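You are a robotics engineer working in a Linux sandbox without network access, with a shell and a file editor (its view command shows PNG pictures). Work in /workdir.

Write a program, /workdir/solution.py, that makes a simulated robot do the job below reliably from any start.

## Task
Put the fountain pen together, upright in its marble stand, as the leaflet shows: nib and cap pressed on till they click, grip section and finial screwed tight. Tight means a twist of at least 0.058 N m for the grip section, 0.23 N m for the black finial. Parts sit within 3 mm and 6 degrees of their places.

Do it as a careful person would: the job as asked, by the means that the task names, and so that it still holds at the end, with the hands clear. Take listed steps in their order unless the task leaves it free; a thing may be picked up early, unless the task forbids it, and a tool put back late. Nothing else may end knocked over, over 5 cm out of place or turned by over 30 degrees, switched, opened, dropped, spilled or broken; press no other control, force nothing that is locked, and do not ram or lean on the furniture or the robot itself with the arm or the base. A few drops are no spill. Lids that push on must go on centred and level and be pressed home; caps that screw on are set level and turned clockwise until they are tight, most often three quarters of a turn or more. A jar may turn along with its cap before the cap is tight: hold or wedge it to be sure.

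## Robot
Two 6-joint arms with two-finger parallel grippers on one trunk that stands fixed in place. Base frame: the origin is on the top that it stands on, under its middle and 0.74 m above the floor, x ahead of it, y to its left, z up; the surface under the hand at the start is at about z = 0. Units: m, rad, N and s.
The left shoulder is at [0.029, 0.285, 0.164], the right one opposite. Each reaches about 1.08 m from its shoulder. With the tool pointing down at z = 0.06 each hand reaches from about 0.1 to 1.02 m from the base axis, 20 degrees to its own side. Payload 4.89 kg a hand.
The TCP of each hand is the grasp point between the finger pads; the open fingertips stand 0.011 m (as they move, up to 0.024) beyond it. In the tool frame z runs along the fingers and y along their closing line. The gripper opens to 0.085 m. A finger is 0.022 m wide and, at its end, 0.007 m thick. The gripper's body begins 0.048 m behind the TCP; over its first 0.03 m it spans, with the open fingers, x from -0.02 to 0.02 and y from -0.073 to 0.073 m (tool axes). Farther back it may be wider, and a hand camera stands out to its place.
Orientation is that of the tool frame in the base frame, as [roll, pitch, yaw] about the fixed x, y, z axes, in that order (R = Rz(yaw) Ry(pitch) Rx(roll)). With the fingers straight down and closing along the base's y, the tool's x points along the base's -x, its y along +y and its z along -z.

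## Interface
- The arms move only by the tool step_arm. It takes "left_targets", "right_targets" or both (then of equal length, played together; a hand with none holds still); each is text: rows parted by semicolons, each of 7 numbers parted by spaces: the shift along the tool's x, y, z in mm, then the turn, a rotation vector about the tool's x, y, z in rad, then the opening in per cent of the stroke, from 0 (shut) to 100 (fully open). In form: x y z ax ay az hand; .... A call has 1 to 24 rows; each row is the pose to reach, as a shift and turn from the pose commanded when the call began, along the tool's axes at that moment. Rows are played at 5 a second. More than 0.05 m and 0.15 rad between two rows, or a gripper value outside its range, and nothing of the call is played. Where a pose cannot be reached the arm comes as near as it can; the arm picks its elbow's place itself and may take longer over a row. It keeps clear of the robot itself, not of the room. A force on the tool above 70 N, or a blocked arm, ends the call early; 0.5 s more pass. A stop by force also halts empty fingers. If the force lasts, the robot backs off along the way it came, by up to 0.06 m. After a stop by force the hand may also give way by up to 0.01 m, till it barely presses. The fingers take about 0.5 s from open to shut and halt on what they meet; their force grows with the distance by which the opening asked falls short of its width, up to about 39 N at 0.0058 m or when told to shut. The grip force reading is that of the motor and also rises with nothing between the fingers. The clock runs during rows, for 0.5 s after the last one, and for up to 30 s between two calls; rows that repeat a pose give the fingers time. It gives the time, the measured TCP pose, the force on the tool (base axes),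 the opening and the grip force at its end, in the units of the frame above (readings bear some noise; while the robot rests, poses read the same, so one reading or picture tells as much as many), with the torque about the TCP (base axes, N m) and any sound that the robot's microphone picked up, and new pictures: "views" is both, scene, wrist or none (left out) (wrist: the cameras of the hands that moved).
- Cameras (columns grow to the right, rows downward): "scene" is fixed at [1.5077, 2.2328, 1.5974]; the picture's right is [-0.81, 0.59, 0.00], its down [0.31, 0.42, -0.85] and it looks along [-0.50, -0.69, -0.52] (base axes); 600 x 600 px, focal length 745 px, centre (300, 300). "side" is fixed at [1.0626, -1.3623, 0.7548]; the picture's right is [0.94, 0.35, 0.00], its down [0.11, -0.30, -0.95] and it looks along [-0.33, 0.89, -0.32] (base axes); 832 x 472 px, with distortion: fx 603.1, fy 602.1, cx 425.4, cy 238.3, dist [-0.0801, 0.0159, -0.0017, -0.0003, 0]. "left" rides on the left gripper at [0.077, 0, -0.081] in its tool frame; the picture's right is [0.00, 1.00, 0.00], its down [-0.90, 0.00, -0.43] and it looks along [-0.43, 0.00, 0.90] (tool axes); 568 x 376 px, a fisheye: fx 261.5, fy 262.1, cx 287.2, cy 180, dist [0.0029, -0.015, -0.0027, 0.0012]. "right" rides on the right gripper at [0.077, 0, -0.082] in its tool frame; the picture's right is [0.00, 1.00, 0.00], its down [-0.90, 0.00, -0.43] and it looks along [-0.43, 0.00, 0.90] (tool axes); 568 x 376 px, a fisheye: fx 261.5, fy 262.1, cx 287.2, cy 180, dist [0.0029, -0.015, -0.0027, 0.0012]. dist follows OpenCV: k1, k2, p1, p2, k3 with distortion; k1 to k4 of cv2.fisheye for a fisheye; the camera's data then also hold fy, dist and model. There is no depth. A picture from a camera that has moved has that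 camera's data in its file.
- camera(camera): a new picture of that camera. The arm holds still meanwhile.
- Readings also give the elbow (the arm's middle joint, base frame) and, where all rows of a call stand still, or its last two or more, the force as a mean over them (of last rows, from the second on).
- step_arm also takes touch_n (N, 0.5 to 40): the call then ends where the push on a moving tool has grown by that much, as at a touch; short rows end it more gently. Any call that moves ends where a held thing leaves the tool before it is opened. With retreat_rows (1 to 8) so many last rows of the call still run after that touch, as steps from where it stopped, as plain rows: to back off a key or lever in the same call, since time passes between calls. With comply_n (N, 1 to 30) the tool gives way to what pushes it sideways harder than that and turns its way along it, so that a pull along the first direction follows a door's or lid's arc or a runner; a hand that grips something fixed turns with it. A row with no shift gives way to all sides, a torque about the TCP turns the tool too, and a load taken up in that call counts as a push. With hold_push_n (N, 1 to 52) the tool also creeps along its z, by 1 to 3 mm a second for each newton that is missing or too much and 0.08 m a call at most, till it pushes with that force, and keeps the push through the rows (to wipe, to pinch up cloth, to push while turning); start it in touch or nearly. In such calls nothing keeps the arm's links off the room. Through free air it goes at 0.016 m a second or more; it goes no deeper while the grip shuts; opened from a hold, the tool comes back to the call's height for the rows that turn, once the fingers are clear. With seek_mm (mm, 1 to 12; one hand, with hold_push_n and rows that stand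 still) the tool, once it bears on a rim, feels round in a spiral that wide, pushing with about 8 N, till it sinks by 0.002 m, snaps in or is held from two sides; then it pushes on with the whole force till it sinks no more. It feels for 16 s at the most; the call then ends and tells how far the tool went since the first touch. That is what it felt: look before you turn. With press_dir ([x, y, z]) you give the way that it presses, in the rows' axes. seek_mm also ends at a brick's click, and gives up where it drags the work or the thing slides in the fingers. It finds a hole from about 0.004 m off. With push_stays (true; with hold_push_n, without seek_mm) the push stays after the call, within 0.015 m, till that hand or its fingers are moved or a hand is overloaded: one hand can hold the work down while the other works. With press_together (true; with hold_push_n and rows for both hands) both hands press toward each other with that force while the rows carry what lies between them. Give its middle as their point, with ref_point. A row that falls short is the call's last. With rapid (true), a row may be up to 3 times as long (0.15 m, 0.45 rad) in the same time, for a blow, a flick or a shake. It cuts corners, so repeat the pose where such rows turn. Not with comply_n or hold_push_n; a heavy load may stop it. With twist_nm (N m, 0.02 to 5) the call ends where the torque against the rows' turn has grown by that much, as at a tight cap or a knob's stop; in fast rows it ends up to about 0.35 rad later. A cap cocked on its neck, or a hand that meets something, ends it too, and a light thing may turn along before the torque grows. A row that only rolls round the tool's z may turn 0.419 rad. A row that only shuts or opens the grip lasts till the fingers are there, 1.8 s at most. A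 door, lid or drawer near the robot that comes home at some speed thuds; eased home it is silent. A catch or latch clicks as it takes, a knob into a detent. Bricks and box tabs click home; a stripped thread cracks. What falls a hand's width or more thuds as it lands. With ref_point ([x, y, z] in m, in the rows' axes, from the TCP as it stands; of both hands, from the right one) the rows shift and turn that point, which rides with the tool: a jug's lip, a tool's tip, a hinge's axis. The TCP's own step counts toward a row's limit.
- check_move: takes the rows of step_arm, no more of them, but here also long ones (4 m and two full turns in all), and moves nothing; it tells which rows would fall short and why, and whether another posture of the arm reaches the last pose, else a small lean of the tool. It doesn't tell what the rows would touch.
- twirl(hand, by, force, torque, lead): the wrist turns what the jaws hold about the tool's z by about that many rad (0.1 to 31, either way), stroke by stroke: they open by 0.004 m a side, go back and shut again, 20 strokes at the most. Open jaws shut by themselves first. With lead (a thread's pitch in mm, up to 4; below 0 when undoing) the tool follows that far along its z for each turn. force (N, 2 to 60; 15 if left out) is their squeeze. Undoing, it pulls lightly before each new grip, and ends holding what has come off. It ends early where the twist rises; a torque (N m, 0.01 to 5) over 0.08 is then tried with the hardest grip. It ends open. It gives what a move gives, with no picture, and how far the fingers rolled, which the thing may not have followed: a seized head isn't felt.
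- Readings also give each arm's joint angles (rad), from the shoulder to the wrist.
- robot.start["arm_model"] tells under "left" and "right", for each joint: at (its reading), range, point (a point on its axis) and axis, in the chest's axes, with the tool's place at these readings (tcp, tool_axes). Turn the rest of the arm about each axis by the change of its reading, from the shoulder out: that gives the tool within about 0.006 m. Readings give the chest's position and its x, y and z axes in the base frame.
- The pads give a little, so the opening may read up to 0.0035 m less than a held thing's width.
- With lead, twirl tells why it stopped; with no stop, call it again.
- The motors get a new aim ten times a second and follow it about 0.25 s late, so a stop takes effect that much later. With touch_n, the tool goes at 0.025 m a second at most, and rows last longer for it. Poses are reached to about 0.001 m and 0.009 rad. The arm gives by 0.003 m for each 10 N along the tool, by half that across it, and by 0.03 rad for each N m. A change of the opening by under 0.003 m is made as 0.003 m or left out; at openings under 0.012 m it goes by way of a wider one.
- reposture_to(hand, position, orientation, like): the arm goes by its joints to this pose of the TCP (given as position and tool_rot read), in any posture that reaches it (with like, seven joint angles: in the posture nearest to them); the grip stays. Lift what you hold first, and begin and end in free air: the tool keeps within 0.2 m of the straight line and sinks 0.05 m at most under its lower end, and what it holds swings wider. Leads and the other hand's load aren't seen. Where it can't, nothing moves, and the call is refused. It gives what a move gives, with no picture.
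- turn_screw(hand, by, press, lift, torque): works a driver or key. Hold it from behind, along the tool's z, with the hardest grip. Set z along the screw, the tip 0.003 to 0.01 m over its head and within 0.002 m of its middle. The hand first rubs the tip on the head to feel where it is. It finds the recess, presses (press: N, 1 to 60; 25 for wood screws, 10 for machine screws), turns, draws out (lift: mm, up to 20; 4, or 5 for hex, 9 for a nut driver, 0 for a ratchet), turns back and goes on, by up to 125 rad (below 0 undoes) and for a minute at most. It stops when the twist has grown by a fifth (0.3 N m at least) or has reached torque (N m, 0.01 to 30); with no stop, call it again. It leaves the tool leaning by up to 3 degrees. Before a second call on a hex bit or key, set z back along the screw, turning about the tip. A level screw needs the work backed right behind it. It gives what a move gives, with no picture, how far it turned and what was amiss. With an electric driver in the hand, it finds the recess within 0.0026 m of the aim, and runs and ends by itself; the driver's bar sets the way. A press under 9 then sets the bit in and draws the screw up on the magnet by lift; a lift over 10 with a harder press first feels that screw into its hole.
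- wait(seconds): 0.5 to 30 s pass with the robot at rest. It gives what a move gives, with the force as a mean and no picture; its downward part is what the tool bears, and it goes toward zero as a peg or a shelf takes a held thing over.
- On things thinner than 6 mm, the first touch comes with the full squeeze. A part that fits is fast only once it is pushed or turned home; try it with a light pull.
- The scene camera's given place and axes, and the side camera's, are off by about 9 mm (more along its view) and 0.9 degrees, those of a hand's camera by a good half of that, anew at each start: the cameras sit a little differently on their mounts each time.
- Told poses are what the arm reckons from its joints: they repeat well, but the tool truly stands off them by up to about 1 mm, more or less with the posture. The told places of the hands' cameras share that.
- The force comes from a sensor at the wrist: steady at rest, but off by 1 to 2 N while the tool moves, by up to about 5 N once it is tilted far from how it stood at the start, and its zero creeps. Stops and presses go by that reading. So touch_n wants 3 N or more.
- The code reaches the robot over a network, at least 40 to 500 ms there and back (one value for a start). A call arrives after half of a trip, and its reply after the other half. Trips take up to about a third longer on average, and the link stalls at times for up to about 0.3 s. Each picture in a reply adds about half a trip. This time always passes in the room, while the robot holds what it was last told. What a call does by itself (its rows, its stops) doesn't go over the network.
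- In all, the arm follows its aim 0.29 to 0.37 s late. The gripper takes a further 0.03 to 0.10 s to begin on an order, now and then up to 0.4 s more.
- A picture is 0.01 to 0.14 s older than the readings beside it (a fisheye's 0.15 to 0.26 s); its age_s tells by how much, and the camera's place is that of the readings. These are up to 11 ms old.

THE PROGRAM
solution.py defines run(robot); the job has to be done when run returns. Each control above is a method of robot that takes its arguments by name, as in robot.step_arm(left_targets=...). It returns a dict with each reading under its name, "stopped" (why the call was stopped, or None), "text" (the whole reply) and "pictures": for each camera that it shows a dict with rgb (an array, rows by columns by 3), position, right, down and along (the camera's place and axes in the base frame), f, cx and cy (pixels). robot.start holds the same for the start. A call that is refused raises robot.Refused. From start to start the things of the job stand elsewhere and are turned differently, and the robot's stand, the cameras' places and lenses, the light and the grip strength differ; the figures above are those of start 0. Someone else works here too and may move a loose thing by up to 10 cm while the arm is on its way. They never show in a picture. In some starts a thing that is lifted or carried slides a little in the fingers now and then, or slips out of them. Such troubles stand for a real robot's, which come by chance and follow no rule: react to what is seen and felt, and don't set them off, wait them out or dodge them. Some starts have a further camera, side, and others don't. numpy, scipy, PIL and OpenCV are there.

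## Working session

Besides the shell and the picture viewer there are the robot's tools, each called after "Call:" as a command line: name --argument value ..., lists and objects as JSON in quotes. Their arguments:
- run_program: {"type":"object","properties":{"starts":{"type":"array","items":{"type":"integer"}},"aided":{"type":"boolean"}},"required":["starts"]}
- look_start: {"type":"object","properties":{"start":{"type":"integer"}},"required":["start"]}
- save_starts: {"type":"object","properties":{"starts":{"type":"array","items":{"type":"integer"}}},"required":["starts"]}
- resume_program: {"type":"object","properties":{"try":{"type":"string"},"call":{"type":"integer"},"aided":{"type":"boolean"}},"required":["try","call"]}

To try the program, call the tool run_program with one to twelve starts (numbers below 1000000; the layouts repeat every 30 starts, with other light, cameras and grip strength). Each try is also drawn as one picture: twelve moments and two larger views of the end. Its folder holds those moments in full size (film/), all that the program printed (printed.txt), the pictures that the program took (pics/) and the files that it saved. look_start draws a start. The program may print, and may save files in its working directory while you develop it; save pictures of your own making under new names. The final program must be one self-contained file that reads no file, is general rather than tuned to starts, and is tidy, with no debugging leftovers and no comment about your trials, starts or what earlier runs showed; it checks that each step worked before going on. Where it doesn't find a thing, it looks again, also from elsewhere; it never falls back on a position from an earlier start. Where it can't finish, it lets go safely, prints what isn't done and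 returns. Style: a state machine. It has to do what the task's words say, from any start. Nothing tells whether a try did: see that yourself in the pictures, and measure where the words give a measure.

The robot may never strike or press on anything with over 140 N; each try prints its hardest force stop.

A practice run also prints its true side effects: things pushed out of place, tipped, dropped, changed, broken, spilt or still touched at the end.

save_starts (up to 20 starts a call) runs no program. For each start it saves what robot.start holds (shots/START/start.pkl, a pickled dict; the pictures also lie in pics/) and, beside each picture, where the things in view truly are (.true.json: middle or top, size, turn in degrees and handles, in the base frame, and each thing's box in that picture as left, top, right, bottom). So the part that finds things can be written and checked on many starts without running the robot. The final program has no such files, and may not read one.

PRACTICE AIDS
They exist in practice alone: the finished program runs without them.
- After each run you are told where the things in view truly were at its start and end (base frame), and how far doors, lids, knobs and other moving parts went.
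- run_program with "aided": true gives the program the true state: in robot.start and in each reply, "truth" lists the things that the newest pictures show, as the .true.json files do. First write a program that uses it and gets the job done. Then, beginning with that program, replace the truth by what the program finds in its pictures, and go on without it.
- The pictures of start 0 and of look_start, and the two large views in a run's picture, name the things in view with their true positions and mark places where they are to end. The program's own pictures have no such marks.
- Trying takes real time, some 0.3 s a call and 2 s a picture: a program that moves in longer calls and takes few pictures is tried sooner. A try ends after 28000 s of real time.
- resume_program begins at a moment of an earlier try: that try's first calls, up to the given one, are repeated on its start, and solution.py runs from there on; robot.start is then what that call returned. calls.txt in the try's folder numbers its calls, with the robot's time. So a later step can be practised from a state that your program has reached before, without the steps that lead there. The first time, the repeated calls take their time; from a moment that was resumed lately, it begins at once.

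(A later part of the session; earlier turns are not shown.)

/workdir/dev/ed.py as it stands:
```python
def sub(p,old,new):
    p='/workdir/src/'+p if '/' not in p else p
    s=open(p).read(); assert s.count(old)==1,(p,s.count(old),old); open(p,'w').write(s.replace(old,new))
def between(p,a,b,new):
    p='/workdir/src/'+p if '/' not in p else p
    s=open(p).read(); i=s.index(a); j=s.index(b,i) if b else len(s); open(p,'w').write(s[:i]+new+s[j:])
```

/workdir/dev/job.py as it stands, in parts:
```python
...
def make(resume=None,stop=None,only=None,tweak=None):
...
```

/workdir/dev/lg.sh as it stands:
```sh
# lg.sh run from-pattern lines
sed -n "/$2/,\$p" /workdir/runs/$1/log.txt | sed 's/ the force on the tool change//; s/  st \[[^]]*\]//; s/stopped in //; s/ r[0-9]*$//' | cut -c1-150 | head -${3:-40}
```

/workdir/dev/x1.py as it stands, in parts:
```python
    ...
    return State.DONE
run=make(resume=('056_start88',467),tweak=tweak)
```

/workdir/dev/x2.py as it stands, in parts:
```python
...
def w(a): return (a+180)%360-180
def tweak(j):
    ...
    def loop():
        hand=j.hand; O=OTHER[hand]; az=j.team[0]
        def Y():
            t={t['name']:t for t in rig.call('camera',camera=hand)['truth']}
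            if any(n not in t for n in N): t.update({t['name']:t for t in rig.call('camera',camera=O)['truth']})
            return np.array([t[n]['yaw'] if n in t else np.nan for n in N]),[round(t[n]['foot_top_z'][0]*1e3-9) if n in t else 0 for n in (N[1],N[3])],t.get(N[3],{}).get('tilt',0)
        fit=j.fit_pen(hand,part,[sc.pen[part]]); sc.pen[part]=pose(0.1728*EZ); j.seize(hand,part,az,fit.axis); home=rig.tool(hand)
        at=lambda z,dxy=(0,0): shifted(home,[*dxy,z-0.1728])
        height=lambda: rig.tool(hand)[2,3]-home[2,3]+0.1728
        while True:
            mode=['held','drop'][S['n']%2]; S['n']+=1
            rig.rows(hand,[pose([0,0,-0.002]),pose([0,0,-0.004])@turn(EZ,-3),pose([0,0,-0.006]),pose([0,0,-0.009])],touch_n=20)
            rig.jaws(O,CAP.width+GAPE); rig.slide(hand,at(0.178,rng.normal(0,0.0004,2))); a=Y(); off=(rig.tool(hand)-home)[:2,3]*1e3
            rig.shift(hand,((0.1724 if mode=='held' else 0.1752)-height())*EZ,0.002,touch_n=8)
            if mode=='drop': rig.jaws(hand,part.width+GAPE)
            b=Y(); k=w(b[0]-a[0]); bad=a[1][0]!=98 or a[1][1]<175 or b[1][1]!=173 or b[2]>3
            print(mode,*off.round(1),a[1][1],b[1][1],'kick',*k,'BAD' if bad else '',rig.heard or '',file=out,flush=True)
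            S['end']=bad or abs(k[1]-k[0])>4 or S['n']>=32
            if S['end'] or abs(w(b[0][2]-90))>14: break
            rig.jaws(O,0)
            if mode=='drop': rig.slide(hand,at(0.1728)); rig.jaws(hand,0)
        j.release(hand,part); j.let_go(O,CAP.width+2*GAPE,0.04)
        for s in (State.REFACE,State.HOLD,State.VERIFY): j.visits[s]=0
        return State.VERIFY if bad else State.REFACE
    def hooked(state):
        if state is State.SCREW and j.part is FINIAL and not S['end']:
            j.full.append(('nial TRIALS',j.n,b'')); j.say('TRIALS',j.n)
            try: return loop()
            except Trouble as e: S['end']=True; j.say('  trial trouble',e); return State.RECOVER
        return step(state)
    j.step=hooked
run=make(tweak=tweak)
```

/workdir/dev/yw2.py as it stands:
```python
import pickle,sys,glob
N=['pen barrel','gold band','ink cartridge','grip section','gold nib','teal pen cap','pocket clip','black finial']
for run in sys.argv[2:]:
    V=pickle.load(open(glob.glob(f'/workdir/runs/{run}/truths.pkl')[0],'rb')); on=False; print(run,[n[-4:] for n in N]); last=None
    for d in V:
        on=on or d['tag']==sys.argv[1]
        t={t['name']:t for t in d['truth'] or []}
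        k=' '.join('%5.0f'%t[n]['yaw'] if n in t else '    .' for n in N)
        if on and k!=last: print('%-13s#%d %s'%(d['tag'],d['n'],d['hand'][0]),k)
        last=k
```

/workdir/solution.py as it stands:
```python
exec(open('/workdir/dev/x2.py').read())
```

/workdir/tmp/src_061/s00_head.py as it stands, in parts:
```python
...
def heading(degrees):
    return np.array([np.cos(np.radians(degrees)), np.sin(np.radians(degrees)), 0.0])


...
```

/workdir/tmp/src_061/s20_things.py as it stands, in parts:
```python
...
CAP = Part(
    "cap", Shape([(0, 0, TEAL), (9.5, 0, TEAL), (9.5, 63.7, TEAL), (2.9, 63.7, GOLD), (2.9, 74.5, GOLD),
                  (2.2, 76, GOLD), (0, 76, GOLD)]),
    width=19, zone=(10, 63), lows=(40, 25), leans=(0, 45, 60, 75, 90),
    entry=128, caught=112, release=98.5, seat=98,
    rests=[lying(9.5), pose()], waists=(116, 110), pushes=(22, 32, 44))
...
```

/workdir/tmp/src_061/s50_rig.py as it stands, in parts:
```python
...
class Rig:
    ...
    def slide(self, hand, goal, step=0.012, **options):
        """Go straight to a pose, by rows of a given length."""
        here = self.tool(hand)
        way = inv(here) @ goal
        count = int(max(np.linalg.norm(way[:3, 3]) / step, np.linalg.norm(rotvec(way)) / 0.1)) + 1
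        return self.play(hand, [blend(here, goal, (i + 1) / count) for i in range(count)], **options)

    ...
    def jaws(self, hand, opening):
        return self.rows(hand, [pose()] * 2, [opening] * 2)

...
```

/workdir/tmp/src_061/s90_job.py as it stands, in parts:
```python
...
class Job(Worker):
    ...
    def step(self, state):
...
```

```bash
cd /workdir; dmesg 2>/dev/null | grep -i "out of memory\|killed" | tail -5 | cut -c1-170; for r in runs/061_start{118,63,64,65,70,73,75} runs/056_start{62,68,88}; do echo ${r#runs/} $(sed -n '/^tion SCREW/,/^tion NEXT/p' $r/log.txt | grep "^  #\|TIGHTEN" | sed 's/(\(left\|right\) hand): the torque grew by the amoun\S*//; s/F\[[^]]*\]//; s/stopped in //; s/ t[0-9]* r[0-9]*//; s/T\[[^,]*,[^,]*,/[/; s/ w1.*//' ) '||' $(sed -n '/^nial SCREW/,/^nial \(SECURE\|SQUARE\)/p' $r/log.txt | grep "^  #.*torque\|TIGHTEN" | sed 's/(\(left\|right\) hand): the torque grew by the amoun\S*//; s/F\[[^]]*\]//; s/stopped in //; s/ t[0-9]* r[0-9]*//; s/T\[[^,]*,[^,]*,/[/; s/ w1.*//' ); done; cd dev; python yw2.py "nial SECURE" 061_start{63,65,73} | cut -c1-70
```

```text
061_start118 #223 row 6 [ -0.13] tion TIGHTEN #224 #225 row 3 [ -0.2] || #920 row 5 [ -0.16] nial TIGHTEN #921 #922 row 18 [ -0.19]
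061_start63 #320 row 6 [ -0.11] tion TIGHTEN #321 #322 row 10 [ -0.18] || #1002 row 5 [ -0.13] nial TIGHTEN #1003 #1006 row 9 [ -0.14]
061_start64 #200 row 6 [ -0.11] tion TIGHTEN #201 #202 row 5 [ -0.13] || #992 row 5 [ -0.15] nial TIGHTEN #993 #996 row 3 [ -0.26]
061_start65 #208 row 6 [ -0.12] tion TIGHTEN #209 #210 row 5 [ -0.07] || #580 row 5 [ -0.08] nial TIGHTEN #581 #582 row 13 [ -0.1]
061_start70 #191 row 6 [ -0.1] tion TIGHTEN #192 #193 row 6 [ -0.15] || #838 row 5 [ -0.03] nial TIGHTEN #839 #840 row 18 [ -0.11]
061_start73 #198 row 6 [ -0.12] tion TIGHTEN #199 #200 row 6 [ -0.21] || #546 row 5 [ -0.04] nial TIGHTEN #547 #548 row 17 [ -0.28]
061_start75 #210 row 6 [ -0.08] tion TIGHTEN #211 #212 row 13 [ -0.11] || #850 row 5 [ -0.07] nial TIGHTEN #851 #852 row 21 [ -0.18]
056_start62 #275 row 3 [ -0.15] tion TIGHTEN #276 #277 row 7 [ -0.16] || #662 row 5 [ -0.11] nial TIGHTEN #663 #664 row 22 [ 0.0]
056_start68 #209 row 6 [ -0.13] tion TIGHTEN #210 #211 row 9 [ -0.18] || #497 row 4 [ -0.15] nial TIGHTEN #498 #499 row 14 [ -0.17]
056_start88 #242 row 6 [ -0.07] tion TIGHTEN #243 #244 row 6 [ -0.09] || #579 row 5 [ -0.02] nial TIGHTEN #580 #581 row 22 [ -0.22]
061_start63 ['rrel', 'band', 'idge', 'tion', ' nib', ' cap', 'clip', '
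nial SECURE  #1016 l   117   120   119   159     .    59    91   -64
nial SECURE  #1024 l   118   120   119   159     .    60    91   -64
nial SQUARE  #1041 l   118   120   119   155     .    43    74   -81
nial SQUARE  #1052 l   133   136   134   171     .    59    90   -65
061_start65 ['rrel', 'band', 'idge', 'tion', ' nib', ' cap', 'clip', '
nial SECURE  #592 l    60    26    42    38   113   123    87   -14
nial SECURE  #598 l    60    26    42    38   113   123    87   -13
nial SQUARE  #618 l    59    26    42   -20    55    52    16   -85
nial SQUARE  #630 l   135   102   118    56   131   128    92    -9
061_start73 ['rrel', 'band', 'idge', 'tion', ' nib', ' cap', 'clip', '
nial SECURE  #558 l   134   134   133    12    96   -34    82   -71
nial SECURE  #564 l   135   135   132    13    96   -34    83   -71
nial SQUARE  #582 l   135   135   132    -7    77   -77    40  -114
nial SQUARE  #595 l  -177  -177  -179    41   125   -28    88   -65
nial SQUARE  #609 l  -174  -174  -176    44   128   -25    91   -62
```

```bash
cd /workdir
cd dev; PYTHONPATH=. python -c "
from ed import *
sub('s20_things.py','entry=174, caught=177, release=175.2','entry=174, caught=175, release=172.4')"
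python - <<'EOF'
s=open('x2.py').read()
s=s.replace("mode=['held','drop'][S['n']%2]; S['n']+=1","mode='both' if S['n']<40 else 'held'; S['n']+=1")
s=s.replace("rig.jaws(O,CAP.width+GAPE); rig.slide(hand,at(0.178,rng.normal(0,0.0004,2)))","mode=='both' or rig.jaws(O,CAP.width+GAPE); rig.slide(hand,at(0.178,0.001*heading(rng.uniform(0,360))[:2]))")
s=s.replace("(0.1724 if mode=='held' else 0.1752)","0.1724").replace("S['n']>=32","S['n']>=60")
s=s.replace("'kick',*k,","'kick',*k,'rel',w(b[0][1]-b[0][0]),").replace("            rig.jaws(O,0)\n","            if mode!='both': rig.jaws(O,0)\n")
s=s.replace("        return step(state)\n","        return State.DONE if S['end'] else step(state)\n").replace("make(tweak=tweak)","make(resume=('056_start88',467),tweak=tweak)")
open('x3.py','w').write(s)
EOF
PYTHONWARNINGS=ignore python -c "exec(open('x3.py').read()); print('ok')"; echo "exec(open('/workdir/dev/x3.py').read())" > ../solution.py
```

```text
ok
```

Call:
resume_program --try "056_start88" --call 467 --aided true

```text
start 88: the program ran to its end; ended at 1167 s after 78 calls; force stops 0; side effects: none; picture: runs/062_start88/film.png
truly, at the start (base frame, m): pen barrel middle [0.545, -0.17, 0.053], turned 90.0 degrees; ink cartridge middle [0.545, -0.25, 0.05], turned 90.0 degrees; gold band middle [0.445, -0.17, 0.024], turned 90.0 degrees; pocket clip middle [0.556, 0.23, 0.018], turned -121.0 degrees; grip section middle [0.369, -0.175, 0.016], turned -32.0 degrees; gold nib middle [0.615, -0.224, 0.014], turned 26.0 degrees; teal pen cap middle [0.593, -0.091, 0.019], turned 57.0 degrees; black finial middle [0.469, 0.228, 0.018], turned -45.0 degrees; marble pen stand middle [0.455, -0.05, 0.035], turned 90.0 degrees; fountain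 pen board middle [0.465, -0.05, 0.03], turned 90.0 degrees; fountain pen leaflet middle [0.189, -0.05, 0.133], turned 90.0 degrees
truly, at the end (base frame, m): pen barrel middle [0.456, -0.05, 0.075], turned 171.0 degrees; ink cartridge middle [0.456, -0.049, 0.084], turned -173.0 degrees; gold band middle [0.455, -0.05, 0.104], turned 175.0 degrees; pocket clip middle [0.457, -0.05, 0.154], turned 97.0 degrees; grip section middle [0.456, -0.05, 0.121], turned 103.0 degrees; teal pen cap middle [0.456, -0.05, 0.145], turned 123.0 degrees; black finial middle [0.456, -0.05, 0.191], turned -15.0 degrees; marble pen stand middle [0.456, -0.05, 0.035], turned 90.0 degrees; fountain pen board middle [0.465, -0.05, 0.03], turned 90.0 degrees; fountain pen leaflet middle [0.189, -0.05, 0.133], turned 90.0 degrees; green peg stamp middle [0.55, 0.09, -0.211], turned 90.0 degrees; stamp carousel board middle [0.45, -0.05, -0.239], turned 90.0 degrees; brass washer middle [0.56, -0.18, -0.228], turned 90.0 degrees; purple peg stamp middle [0.55, 0.165, -0.211], turned 90.0 degrees; brass washer middle [0.56, -0.24, -0.228], turned 90.0 degrees; orange peg stamp middle [0.55, 0.24, -0.211], turned 90.0 degrees
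calls 545 clock 1167 real 426 {}
```

```bash
cd /workdir; cat runs/062_start88/trials.txt | sed 's/\.0 / /g; s/178 173 kick//; s/179 173 kick//' | tr -s ' ' | paste - - | cut -c1-120
```

```text
both -0.5 0.7 0 0 0 0 rel -49 	both -0.7 1.5 0 0 -1 0 rel -49 
both -0.6 -1 0 1 -1 0 rel -48 	both 0.2 -1.1 0 0 -3 0 rel -48 
both -0.3 -1.2 0 0 8 0 rel -48 BAD 	
```

```bash
cd /workdir; ls; wc -l src/*.py
```

```text
dev
pics
runs
shots
solution.py
src
start0
tmp
truth.txt
   125 src/s00_head.py
   143 src/s10_shape.py
   149 src/s20_things.py
   232 src/s30_view.py
   146 src/s40_arm.py
   117 src/s50_rig.py
   171 src/s60_plan.py
   276 src/s70_find.py
    63 src/s75_pen.py
   320 src/s80_grasp.py
   199 src/s85_work.py
   467 src/s90_job.py
  2408 total
```

```bash
cd /workdir; cat src/s90_job.py
```

```text
# ---------------------------------------------------------------------------
# The job, as a state machine: each state is a method that gives the next one
# ---------------------------------------------------------------------------

State = enum.Enum("State", "SURVEY NEXT SEARCH FIND PICK SHOVE LAY_DOWN CARRY ALIGN INSERT VERIFY "
                           "PRESS FACE REFACE HOLD SCREW TIGHTEN SECURE SQUARE RELOCATE RECOVER GIVE_UP FINISH DONE")
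# How often a state may come up for one part.
PATIENCE = collections.defaultdict(lambda: 12, {State.SURVEY: 4, State.SEARCH: 70, State.FIND: 25, State.ALIGN: 30})
# What follows once a part sits on the pen.
FASTENING = {GRIP: State.HOLD, NIB: State.PRESS, CAP: State.PRESS, CLIP: State.FACE, FINIAL: State.REFACE}
# Before these states, a click fit that has been heard to come apart is pressed home again.
AFTER_FASTENING = (State.FACE, State.SECURE, State.SQUARE, State.NEXT)
# What ends a step: a trouble, or a reckoning that what was seen or read leaves without an answer.
FAILURES = (Trouble, ValueError, TypeError, LookupError, cv2.error)
# For the left hand, and mirrored for the right: x, y, z over the board, azimuth, lean, opening.
SURVEY_POSES = [(0.03, 0.2, 0.15, -90, 0, 0.085), (0.04, 0.06, 0.13, -140, 0, 0.03), (0.08, 0.1, 0.13, 0, 10, 0.05),
                (0.02, 0.16, 0.15, 90, 0, 0.015)]
SEARCH_SPOTS = grid([0.15, 0.02, -0.11], [0.36, 0.22, 0.075, -0.075, -0.22, -0.36], [0.0])


class Job(Worker):
    def __init__(self, robot):
        super().__init__(robot)
        self.todo = [None] + PARTS
        self.visits = collections.Counter()
        self.doubts = []
        self.trouble = None
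        self.hand = self.spin = self.axis = self.lay = self.team = None
        self.spots, self.refuted, self.tried = [], [], []

    @property
    def part(self):
        return self.todo[0]

    def run(self):
        state = State.SURVEY
        while state is not State.DONE:
            state = self.step(state)

    def step(self, state):
        if self.rig.heard == "pop" and state in AFTER_FASTENING and self.visits[State.PRESS] < 4:
            state = State.PRESS
        self.visits[state] += 1
        if self.visits[state] > PATIENCE[state]:
            self.trouble = f"{state.name.lower()} did not succeed; the last trouble: {self.trouble}"
            state = State.GIVE_UP
        try:
            return getattr(self, state.name.lower())()
        except FAILURES as trouble:
            self.trouble = trouble
            return State.RELOCATE if isinstance(trouble, Moved) else State.RECOVER

    def survey(self):
        """Find the board, calibrate the cameras on it, and note where the parts seem to be."""
        rig, scene, views = self.rig, self.scene, []
        for hand in HANDS:
            rise, spin = (0, 90) if self.visits[State.SURVEY] == 1 else (0.05, -50)
            rig.slide(hand, shifted(rig.tool(hand), rise * EZ) @ turn(EZ, spin * SIDE[hand]))
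            rig.grey[hand] = None
            views.append(rig.look(hand, mat_points(pose([0.5, 0, MAT_TOP]))))
        scene.site = scene.board = scene.stand = find_marks(views, STAND_MARKS + PEG_MARKS[:1], [0])
        if scene.board is None:
            return State.SURVEY
        scene.loose = {part: scene.board @ part.holder for part in PARTS if part.holder is not None}
        for hand in HANDS:
            self.mover.park(OTHER[hand])
            for x, y, z, azimuth, lean, opening in SURVEY_POSES:
                tool = scene.board @ pose([x, y * SIDE[hand], z]) @ aimed(azimuth * SIDE[hand], lean)
                if self.mover.try_go(hand, tool, opening):
                    views.append(self.look(hand))
        if calibrate(rig, scene, views).support()[0] < 0.4:
            return State.SURVEY
        scene.loose = {part: T for part, (merit, T) in locate(scene, views, PARTS).items() if merit > LIKELY}
        return State.NEXT

    def next(self):
        self.todo.pop(0)
        self.visits.clear()
        self.spots, self.refuted, self.tried = [], [], []
        self.rig.heard = None
        return State.FIND if self.todo else State.FINISH

    def note(self, views, point, least):
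        """Take from pictures of a place where the present part is, and the others that are near or unknown.

        Gives the merit of the present part's sighting."""
        follow(self.scene, views)
        loose = self.scene.loose
        parts = [part for part in self.todo if part not in loose or np.linalg.norm(part.middle(loose[part]) - point) < 0.15]
        seen = locate(self.scene, views, parts)
        loose.pop(self.part, None)
        loose.update({part: T for part, (merit, T) in seen.items() if merit > (least if part is self.part else SURE)})
        return seen.get(self.part, [0])[0]

    def search(self):
        """Look over the board for the part, one place after the other; now and then on the pen, if it has been there."""
        part, loose, visits = self.part, self.scene.loose, self.visits[State.SEARCH]
        if self.visits[State.VERIFY] and visits % 20 == 7:
            self.scene.pen[part] = pose(part.release * EZ)
            return State.VERIFY
        self.spots = self.spots or list(apply(self.scene.board, SEARCH_SPOTS))
        spot, toward = self.spots.pop(0), heading(137 * visits)
        view = self.view_of(spot, (0.2, 0.25), lambda along: 3 + along @ toward)
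        merit = self.note([view], spot, LIKELY) if view else 0
        if part in loose and merit < SURE and sum(apart(part, loose[part], T) < 0.015 for T in self.refuted) > visits // 18:
            del loose[part]
        return State.FIND if part in loose else State.SEARCH

    def search_near(self, point):
        self.spots = sorted([point * [1, 1, 0] + MAT_TOP * EZ, *apply(self.scene.board, SEARCH_SPOTS)],
                            key=lambda spot: np.linalg.norm(spot - point))
        return State.SEARCH

    def find(self):
        """Look closely, from two sides, at where the part is thought to be."""
        part, scene = self.part, self.scene
        if part not in scene.loose and part not in scene.untouched:
            return State.SEARCH
        thought, views = scene.loose[part] if part in scene.loose else scene.board @ part.holder, []
        point = part.middle(thought)
        toward = heading(azimuth_of(thought[:3, 2]) + 45 + 110 * self.visits[State.FIND])
        for _ in range(2):
            views.append(self.view_of(point, (0.15, 0.18), lambda along: 1.2 + along @ toward))
            if views[-1] is None:
                raise Trouble(f"no camera gets near the {part.name}")
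            toward = np.cross(EZ, unit(point - views[-1].T[:3, 3]))
        self.note(views, point, SURE if self.visits[State.FIND] < 4 else LIKELY)
        if part in scene.loose:
            return State.PICK if apart(part, scene.loose[part], thought) < 0.03 else State.FIND
        self.refuted.append(thought)
        return State.SEARCH if self.spots else self.search_near(point)

    def approach(self, grasps):
        """Take a hand to above the first of some grasps that it gets to; gives that grasp, or None."""
        for grasp in grasps:
            if self.mover.go(grasp.hand, backed(grasp.tool, HOVER), grasp.opening):
                self.hand, self.spots = grasp.hand, []
                self.tried.append(grasp.tool)
                return grasp
        return None

    def untried(self, grasps, count):
        """The first so many of some grasps that are unlike those that have failed."""
        def new(grasp):
            ways = [inv(T) @ grasp.tool for T in self.tried]
            return all(np.linalg.norm(way[:3, 3]) > 0.004 or np.linalg.norm(rotvec(way)) > 0.3 for way in ways)

        return itertools.islice(filter(new, grasps), count)

    def pick(self):
        """Take the part so that it can go onto the pen; failing that, just so as to lay it down better."""
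        part, planner = self.part, self.planner
        self.lay = self.scene.loose[part]
        grasp = (self.approach(best_first(self.untried(planner.direct(part, self.lay, {}), 12))[:4])
                 or self.approach(self.untried(planner.reachable(part, planner.pinches(part, self.lay)), 6)))
        if grasp is None:
            return State.SHOVE
        self.take(part, grasp)
        return State.CARRY if grasp.style else State.LAY_DOWN

    def shove(self):
        """Push a part that the jaws can't get round out into the open."""
        part, planner = self.part, self.planner
        shove = self.approach(self.untried(planner.reachable(part, planner.shoves(part, self.lay)), 8))
        if shove is None:
            self.tried = []
            raise Trouble(f"the jaws can't get at the {part.name}")
        self.push(part, shove)
        return State.FIND

    def lay_down(self):
        """Lay the part in an open place, turned so that it can be grasped well."""
        part, hold = self.scene.held[self.hand]
        self.draw_up(self.hand)
        for P in itertools.islice(self.planner.resting_places(self.hand, part, hold, self.lay, {}), 8):
            if self.mover.go(self.hand, shifted(P @ inv(hold), 0.03 * EZ)):
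                self.set_down(self.hand, P)
                return State.FIND
        raise Trouble(f"there is no place to lay the {part.name} down")

    def carry(self):
        """Bring the part over the pen, and the other hand to where it sees both."""
        rig, scene, hand = self.rig, self.scene, self.hand
        part, hold = scene.held[hand]
        self.draw_up(hand)
        for _, self.spin in self.planner.spins(hand, part, hold)[:6]:
            tools = [scene.on_axis(z, self.spin) @ inv(hold) for z in (part.entry + 0.005, part.release, top_station(part))]
            if self.mover.go(hand, tools[2]):
                marks = ring_marks(scene.on_axis(part.entry), part.width / 2, -0.006, 0.008)
                sight = unit(marks.mean(0) - (tools[0] @ MOUNT)[:3, 3])
                self.post(hand, tools + [backed(tools[1], HOVER)], rig.width(hand), marks,
                          lambda along: (0.6 + abs(along @ unit(np.cross(sight, EZ)))) * np.linalg.norm(np.cross(along, sight)))
                return State.ALIGN
        return State.LAY_DOWN

    def align(self):
        """See how the part sits in the hand and over the pen, and bring it into line just above it."""
        rig, scene, hand = self.rig, self.scene, self.hand
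        part, hold = scene.held[hand]
        middle = apply(hold, part.zone.mean() * EZ)
        slides = [np.zeros(6)] + [sign * np.r_[way] for sign in (1, -1)
                                  for way in ((0, 0, 0.006, 0, 0, 0), (0.006, 0, 0, 0, 0, 0), (0, 0, 0, 0, 0.3, 0))]
        fit = self.fit_pen(hand, part, [about(middle, six) @ hold for six in slides])
        if not self.holding(hand):
            raise Trouble(f"the {part.name} has slipped out")
        if fit.support_of(part)[0] < (SEEN if self.visits[State.CARRY] < 3 else GLIMPSED):
            return State.LAY_DOWN
        scene.held[hand], self.axis = (part, fit.hold), fit.axis
        height = (inv(fit.axis) @ rig.tool(hand) @ fit.hold)[2, 3]

        def tool_at(z, aside=0.0):
            return fit.axis @ turn(EZ, self.spin) @ pose([aside, 0, z]) @ inv(fit.hold)

        if angle(fit.hold[:3, 2], hold[:3, 2]) > 8 or apart(part, fit.hold, hold) > 0.004:
            return State.CARRY
        if height > part.entry + 0.009:
            aside = 0.0015 if part is CLIP else 0.0
            rig.slide(hand, tool_at(height, aside))
            self.carefully(hand, rig.slide(hand, tool_at(part.entry + 0.005, aside), 0.004, touch_n=6))
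            return State.ALIGN
        rig.settle(hand, tool_at(part.entry + 0.003), fit.hold[:3, 3])
        return State.INSERT

    def insert(self):
        """Lower the part onto the pen, and let go if it is caught there: one that sticks would draw the pen up again."""
        rig, scene, hand = self.rig, self.scene, self.hand
        part, hold = scene.held[hand]

        def height():
            return (inv(self.axis) @ rig.tool(hand) @ hold)[2, 3]

        rig.shift(hand, (part.release - height()) * self.axis[:3, 2], 0.002, touch_n=8)
        if not self.holding(hand):
            raise Trouble(f"the {part.name} has slipped out")
        if height() > part.caught:
            rig.shift(hand, (part.entry + 0.005 - height()) * self.axis[:3, 2])
            return State.ALIGN if self.visits[State.INSERT] % 3 else State.LAY_DOWN
        scene.pen[part] = pose(height() * EZ) @ turn(EZ, self.spin)
        del scene.held[hand]
        self.let_go(hand, part.width + GAPE)
        return State.VERIFY

    def verify(self):
        """See that the part sits on the pen, as low and straight as it should before it is fastened."""
        part, scene = self.part, self.scene
        rest, left_at = part.seat + (MM if part.pushes else part.thread), scene.pen[part]
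        perched = shifted(left_at, max(part.entry - 0.008 - left_at[2, 3], 0) * EZ)
        cocked = [about(part.middle(perched), [0, 0, 0, *0.45 * heading(phi)]) @ perched for phi in range(0, 360, 60)]
        guesses = [shifted(left_at, (rest - left_at[2, 3]) * EZ)] + [left_at] * bool(abs(left_at[2, 3] - rest) > 0.003)
        guesses += [part.end_for_end(left_at)] * (part is GRIP)
        for look in range(3):
            if look or self.visits[State.VERIFY] > 1:
                self.surround(part, 120 * look + 50 * self.visits[State.VERIFY])
            fit = self.fit_pen(self.hand, part, guesses + cocked * bool(look), enough=1)
            T, seen = fit.pen[part], fit.support_of(part)[0] > SEEN
            if part is CARTRIDGE and fit.mouth_is_filled():
                T, seen = guesses[0], True
            if seen and T[2, 3] < rest + max(0.0025, (part.release - part.seat) / 2) and angle(T[:3, 2], EZ) < 10:
                scene.pen[part] = pose((np.clip(T[2, 3], part.seat, rest) if part.thread else rest) * EZ) @ turn(EZ, spin_of(T))
                return FASTENING.get(part, State.NEXT)
        del scene.pen[part]
        if not seen:
            return self.search_near(scene.stand[:3, 3])
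        scene.loose[part] = fit.axis @ T
        return State.PICK

    def turner(self, part, by):
        """Choose the hand and azimuth from which to turn a part of the pen by so much; gives the azimuth and turn."""
        azimuths = np.arange(0, 360, 10)
        if part is CLIP:
            azimuths = np.round(spin_of(self.scene.pen[CLIP])) + grid([0, 180], range(-30, 31, 10)).sum(1)
        for hand in (self.hand, OTHER[self.hand]):
            for other in (self.mover.swept(OTHER[hand], [self.rig.tool(OTHER[hand])]), None):
                way = self.planner.twist(hand, part, azimuths, by, other)
                if way and abs(way[1]) >= min(abs(by), 60):
                    self.hand = hand
                    if other is None:
                        self.mover.make_way(OTHER[hand])
                    return way
        raise Trouble(f"no hand gets over the {part.name}")

    def press(self):
        """Press the nib or the cap on, harder each time, till it clicks; through the part on top, if that is another."""
        part, rig = self.part, self.rig
        fitted = CAP if CAP in self.scene.pen else NIB
        azimuth, _ = self.turner(part, 0)
        self.hover(self.hand, part, azimuth)
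        self.seize(self.hand, part, azimuth, self.fit_pen(self.hand, part, [self.scene.pen[part]]).axis)
        for force in fitted.pushes:
            rig.rows(self.hand, [pose()] * 8, hold_push_n=force)
            if rig.heard == "snap":
                break
        rig.rows(self.hand, [pose()] * 5, hold_push_n=2)
        self.release(self.hand, part)
        if rig.heard != "snap" and self.visits[State.PRESS] < 4:
            return State.PRESS
        self.doubts += [f"the {fitted.name} did not click"] * (rig.heard != "snap")
        self.scene.pen[part][2, 3] = part.seat
        return State.FACE if part.front else State.SECURE if part is FINIAL else State.NEXT

    def faces_front(self, shown, handle, attempt):
        """Whether the nib or the clip faces the front; if it doesn't, a hand turns it by a part of the pen.

        The nib's turn shows best from straight above, the clip's from the front."""
        scene = self.scene
        azimuth, by = self.turner(handle, -spin_of(scene.pen[shown]))
        if shown is CLIP or not self.overlook(self.hand, azimuth):
            self.hover(self.hand, handle, azimuth)
        if shown is CLIP and (attempt == 1 or self.mover.parked(OTHER[self.hand])):
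            waiting, gripping = self.over(handle, azimuth)
            tools = [waiting] + [gripping @ turn(EZ, spin) for spin in np.linspace(0, -by, 5)]
            self.post(self.hand, tools, handle.width, ring_marks(scene.on_axis(0.142), 0.006, -0.006, 0.012),
                      lambda along: 0.1 + min(along @ scene.stand[:3, 0], 0) ** 2)
        spins = (0, 40, -40, 80, -80, 130, -130, 180) if attempt == 1 else (0, 15, -15)
        fit = self.fit_pen(self.hand, shown, [scene.pen[shown] @ turn(EZ, spin) for spin in spins], enough=1)
        spin = spin_of(fit.pen[shown])
        scene.pen[shown] = pose(shown.seat * EZ) @ turn(EZ, spin)
        if abs(spin) < 2 or attempt > 5:
            self.doubts += [f"the {shown.name} faces {spin:.0f} degrees off the front"] * bool(abs(spin) > 5)
            return True
        azimuth, by = self.turner(handle, -spin)
        self.hover(self.hand, handle, azimuth)
        self.seize(self.hand, handle, azimuth, fit.axis)
        done, _ = self.roll(self.hand, -by, 10, lift=0.0015 * (handle is CLIP))
        self.release(self.hand, handle)
        scene.pen[shown] = scene.pen[shown] @ turn(EZ, -done)
        return False

    def face(self):
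        """Turn the nib or the clip toward the front."""
        return State.NEXT if self.faces_front(self.part, self.part, self.visits[State.FACE]) else State.FACE

    def reface(self):
        """The finial's thread takes with a jolt that may swing the loose clip round: turn that back."""
        return State.HOLD if self.faces_front(CLIP, CLIP, self.visits[State.REFACE]) else State.REFACE

    def counterhold(self, base):
        """Hold a part of the pen from the side, with the other hand waiting over the present part."""
        for hand in HANDS:
            self.mover.make_way(hand)
        for holder, H, way in self.planner.teams(self.part, base)[:12]:
            self.hand, self.team = OTHER[holder], way
            if (self.mover.go(holder, backed(self.scene.stand @ H, 0.04), base.width + 2 * GAPE)
                    and self.mover.try_go(self.hand, self.over(self.part, way[0])[0], self.part.width + GAPE)):
                axis = self.fit_pen(holder, self.part, [self.scene.pen[self.part]]).axis
                self.reach(holder, axis @ H, exactly=True)
                return self.grip(holder, base.width)
        raise Trouble(f"no hand gets to hold the {base.name}")

    def hold(self):
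        """Hold the pen, so that it can't turn along while the part is screwed on."""
        self.counterhold(COUNTERHOLD[self.part])
        return State.SCREW

    def screw(self):
        """Screw the part down by two turns or so, or till it is snug."""
        part, hand, (azimuth, by) = self.part, self.hand, self.team
        fit = self.fit_pen(hand, part, [self.scene.pen[part]])
        if fit.support_of(part)[0] < SEEN:
            raise Trouble(f"the {part.name} is not seen on the pen")
        height = np.clip(fit.pen[part][2, 3], part.seat, part.seat + part.thread)
        self.scene.pen[part] = pose(height * EZ)
        self.seize(hand, part, azimuth, fit.axis)
        turned, snug = 0, False
        while turned < 720 and not snug:
            done, snug = self.stroke(hand, part, -by, 22, 0.1)
            turned += done
        height = max(height - PITCH * turned / 360, part.seat)
        self.scene.pen[part] = pose(height * EZ)
        if snug and height < part.seat + 0.002:
            return State.TIGHTEN
        self.release(hand, part)
        return State.SCREW

    def twist_home(self, twists):
        """Turn the present part slowly, with a stroke for each of some twists, till one is reached; then let go of it."""
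        tight = any(self.stroke(self.hand, self.part, min(-self.team[1], 60), 2.6, twist)[1] for twist in twists)
        self.release(self.hand, self.part)
        return tight

    def tighten(self):
        """Turn on till the twist is well over what is asked."""
        part = self.part
        tight = self.twist_home(part.torques)
        if not tight and self.visits[State.TIGHTEN] < 3:
            return State.SCREW
        self.doubts += [f"the {part.name} may not be tight"] * (not tight)
        self.scene.pen[part] = pose(part.seat * EZ)
        self.free_hands()
        return State.SECURE if part is FINIAL else State.NEXT

    def secure(self):
        """The finial's jolt may have eased the grip section: twist the pen against its barrel to be sure of it."""
        self.counterhold(BARREL)
        self.seize(self.hand, FINIAL, self.team[0], self.fit_pen(self.hand, FINIAL, [self.scene.pen[FINIAL]]).axis)
        if not self.twist_home([PROOF_TWIST] * 4):
            self.doubts.append(f"the {GRIP.name} may not be tight")
        self.free_hands()
        return State.SQUARE

    def square(self):
        """The pen creeps round in the holding hand while it is twisted: turn all of it back."""
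        return State.NEXT if self.faces_front(CLIP, FINIAL, self.visits[State.SQUARE]) else State.SQUARE

    def free_hands(self):
        """Let go of the pen."""
        for hand in HANDS:
            if hand not in self.scene.held and self.rig.opening[hand] == 0:
                self.let_go(hand, self.rig.width(hand) + 2 * GAPE, 0.04)

    def relocate(self):
        """The board or the stand has been moved: find both again from high up."""
        rig, scene = self.rig, self.scene
        self.free_hands()
        for hand in sorted(HANDS, key=lambda hand: -rig.tool(hand)[2, 3]):
            rig.shift(hand, max(0.25 - rig.tool(hand)[2, 3], 0.02) * EZ, 0.03)
            self.mover.park(hand)
        views = [self.look(hand) for hand in HANDS]
        board, stand = find_marks(views, PEG_MARKS, range(-15, 16, 3)), find_marks(views, STAND_MARKS, range(-75, 91, 15))
        scene.move_board(scene.board if board is None else board)
        scene.stand = scene.stand if stand is None else stand
        follow(scene, views, doubt=10)
        return State.RECOVER

    def recover(self):
        """After a step that failed: free the hands, and go on from what is known of the part."""
        rig, scene, part, hand = self.rig, self.scene, self.part, self.hand
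        if part is None:
            return State.SURVEY
        self.free_hands()
        for arm in HANDS:
            rig.mend_posture(arm, self.mover.PARKED[arm])
        if hand not in scene.held:
            return State.VERIFY if part in scene.pen else State.FIND
        place, on_pen = part.middle(rig.tool(hand) @ scene.held[hand][1]), self.on_pen(hand)
        rig.shift(hand, 0.02 * EZ)
        if self.holding(hand):
            return State.CARRY
        del scene.held[hand]
        rig.jaws(hand, part.width + GAPE)
        if on_pen is None:
            return self.search_near(place)
        scene.pen[part] = pose(part.entry * EZ) @ turn(EZ, spin_of(on_pen))
        return State.VERIFY

    def give_up(self):
        """Let go safely, and note what is left to do."""
        self.doubts.append(f"{self.trouble}; not put on: " + ", ".join(part.name for part in self.todo if part))
        with contextlib.suppress(*FAILURES):
            self.free_hands()
            if self.hand in self.scene.held:
                self.lay_down()
        return State.FINISH

    def finish(self):
        """Take the hands away, and tell what is not done or could not be made sure of."""
        for hand in HANDS * (self.scene.board is not None):
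            with contextlib.suppress(*FAILURES):
                self.mover.make_way(hand)
        print("Not done: " + "; ".join(self.doubts) + "." if self.doubts else "The pen is put together.")
        return State.DONE


def run(robot):
    Job(robot).run()
```

```bash
cd /workdir; cat dev/x3.py; cat solution.py | head -30
```

```text
exec(open('/workdir/dev/job.py').read())
N=['pen barrel','teal pen cap','pocket clip','black finial']
def w(a): return (a+180)%360-180
def tweak(j):
    rig,sc,step,S=j.rig,j.scene,j.step,dict(n=0,end=False); rng=np.random.default_rng(int(time.time()*1e3)%100000); out=open('trials.txt','w'); part=FINIAL
    def loop():
        hand=j.hand; O=OTHER[hand]; az=j.team[0]
        def Y():
            t={t['name']:t for t in rig.call('camera',camera=hand)['truth']}
            if any(n not in t for n in N): t.update({t['name']:t for t in rig.call('camera',camera=O)['truth']})
            return np.array([t[n]['yaw'] if n in t else np.nan for n in N]),[round(t[n]['foot_top_z'][0]*1e3-9) if n in t else 0 for n in (N[1],N[3])],t.get(N[3],{}).get('tilt',0)
        fit=j.fit_pen(hand,part,[sc.pen[part]]); sc.pen[part]=pose(0.1728*EZ); j.seize(hand,part,az,fit.axis); home=rig.tool(hand)
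        at=lambda z,dxy=(0,0): shifted(home,[*dxy,z-0.1728])
        height=lambda: rig.tool(hand)[2,3]-home[2,3]+0.1728
        while True:
            mode='both' if S['n']<40 else 'held'; S['n']+=1
            rig.rows(hand,[pose([0,0,-0.002]),pose([0,0,-0.004])@turn(EZ,-3),pose([0,0,-0.006]),pose([0,0,-0.009])],touch_n=20)
            mode=='both' or rig.jaws(O,CAP.width+GAPE); rig.slide(hand,at(0.178,0.001*heading(rng.uniform(0,360))[:2])); a=Y(); off=(rig.tool(hand)-home)[:2,3]*1e3
            rig.shift(hand,(0.1724-height())*EZ,0.002,touch_n=8)
            if mode=='drop': rig.jaws(hand,part.width+GAPE)
            b=Y(); k=w(b[0]-a[0]); bad=a[1][0]!=98 or a[1][1]<175 or b[1][1]!=173 or b[2]>3
            print(mode,*off.round(1),a[1][1],b[1][1],'kick',*k,'rel',w(b[0][1]-b[0][0]),'BAD' if bad else '',rig.heard or '',file=out,flush=True)
            S['end']=bad or abs(k[1]-k[0])>4 or S['n']>=60
            if S['end'] or abs(w(b[0][2]-90))>14: break
            if mode!='both': rig.jaws(O,0)
            if mode=='drop': rig.slide(hand,at(0.1728)); rig.jaws(hand,0)
        j.release(hand,part); j.let_go(O,CAP.width+2*GAPE,0.04)
        for s in (State.REFACE,State.HOLD,State.VERIFY): j.visits[s]=0
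        return State.VERIFY if bad else State.REFACE
    def hooked(state):
        if state is State.SCREW and j.part is FINIAL and not S['end']:
            j.full.append(('nial TRIALS',j.n,b'')); j.say('TRIALS',j.n)
            try: return loop()
            except Trouble as e: S['end']=True; j.say('  trial trouble',e); return State.RECOVER
        return State.DONE if S['end'] else step(state)
    j.step=hooked
run=make(resume=('056_start88',467),tweak=tweak)
exec(open('/workdir/dev/x3.py').read())
```

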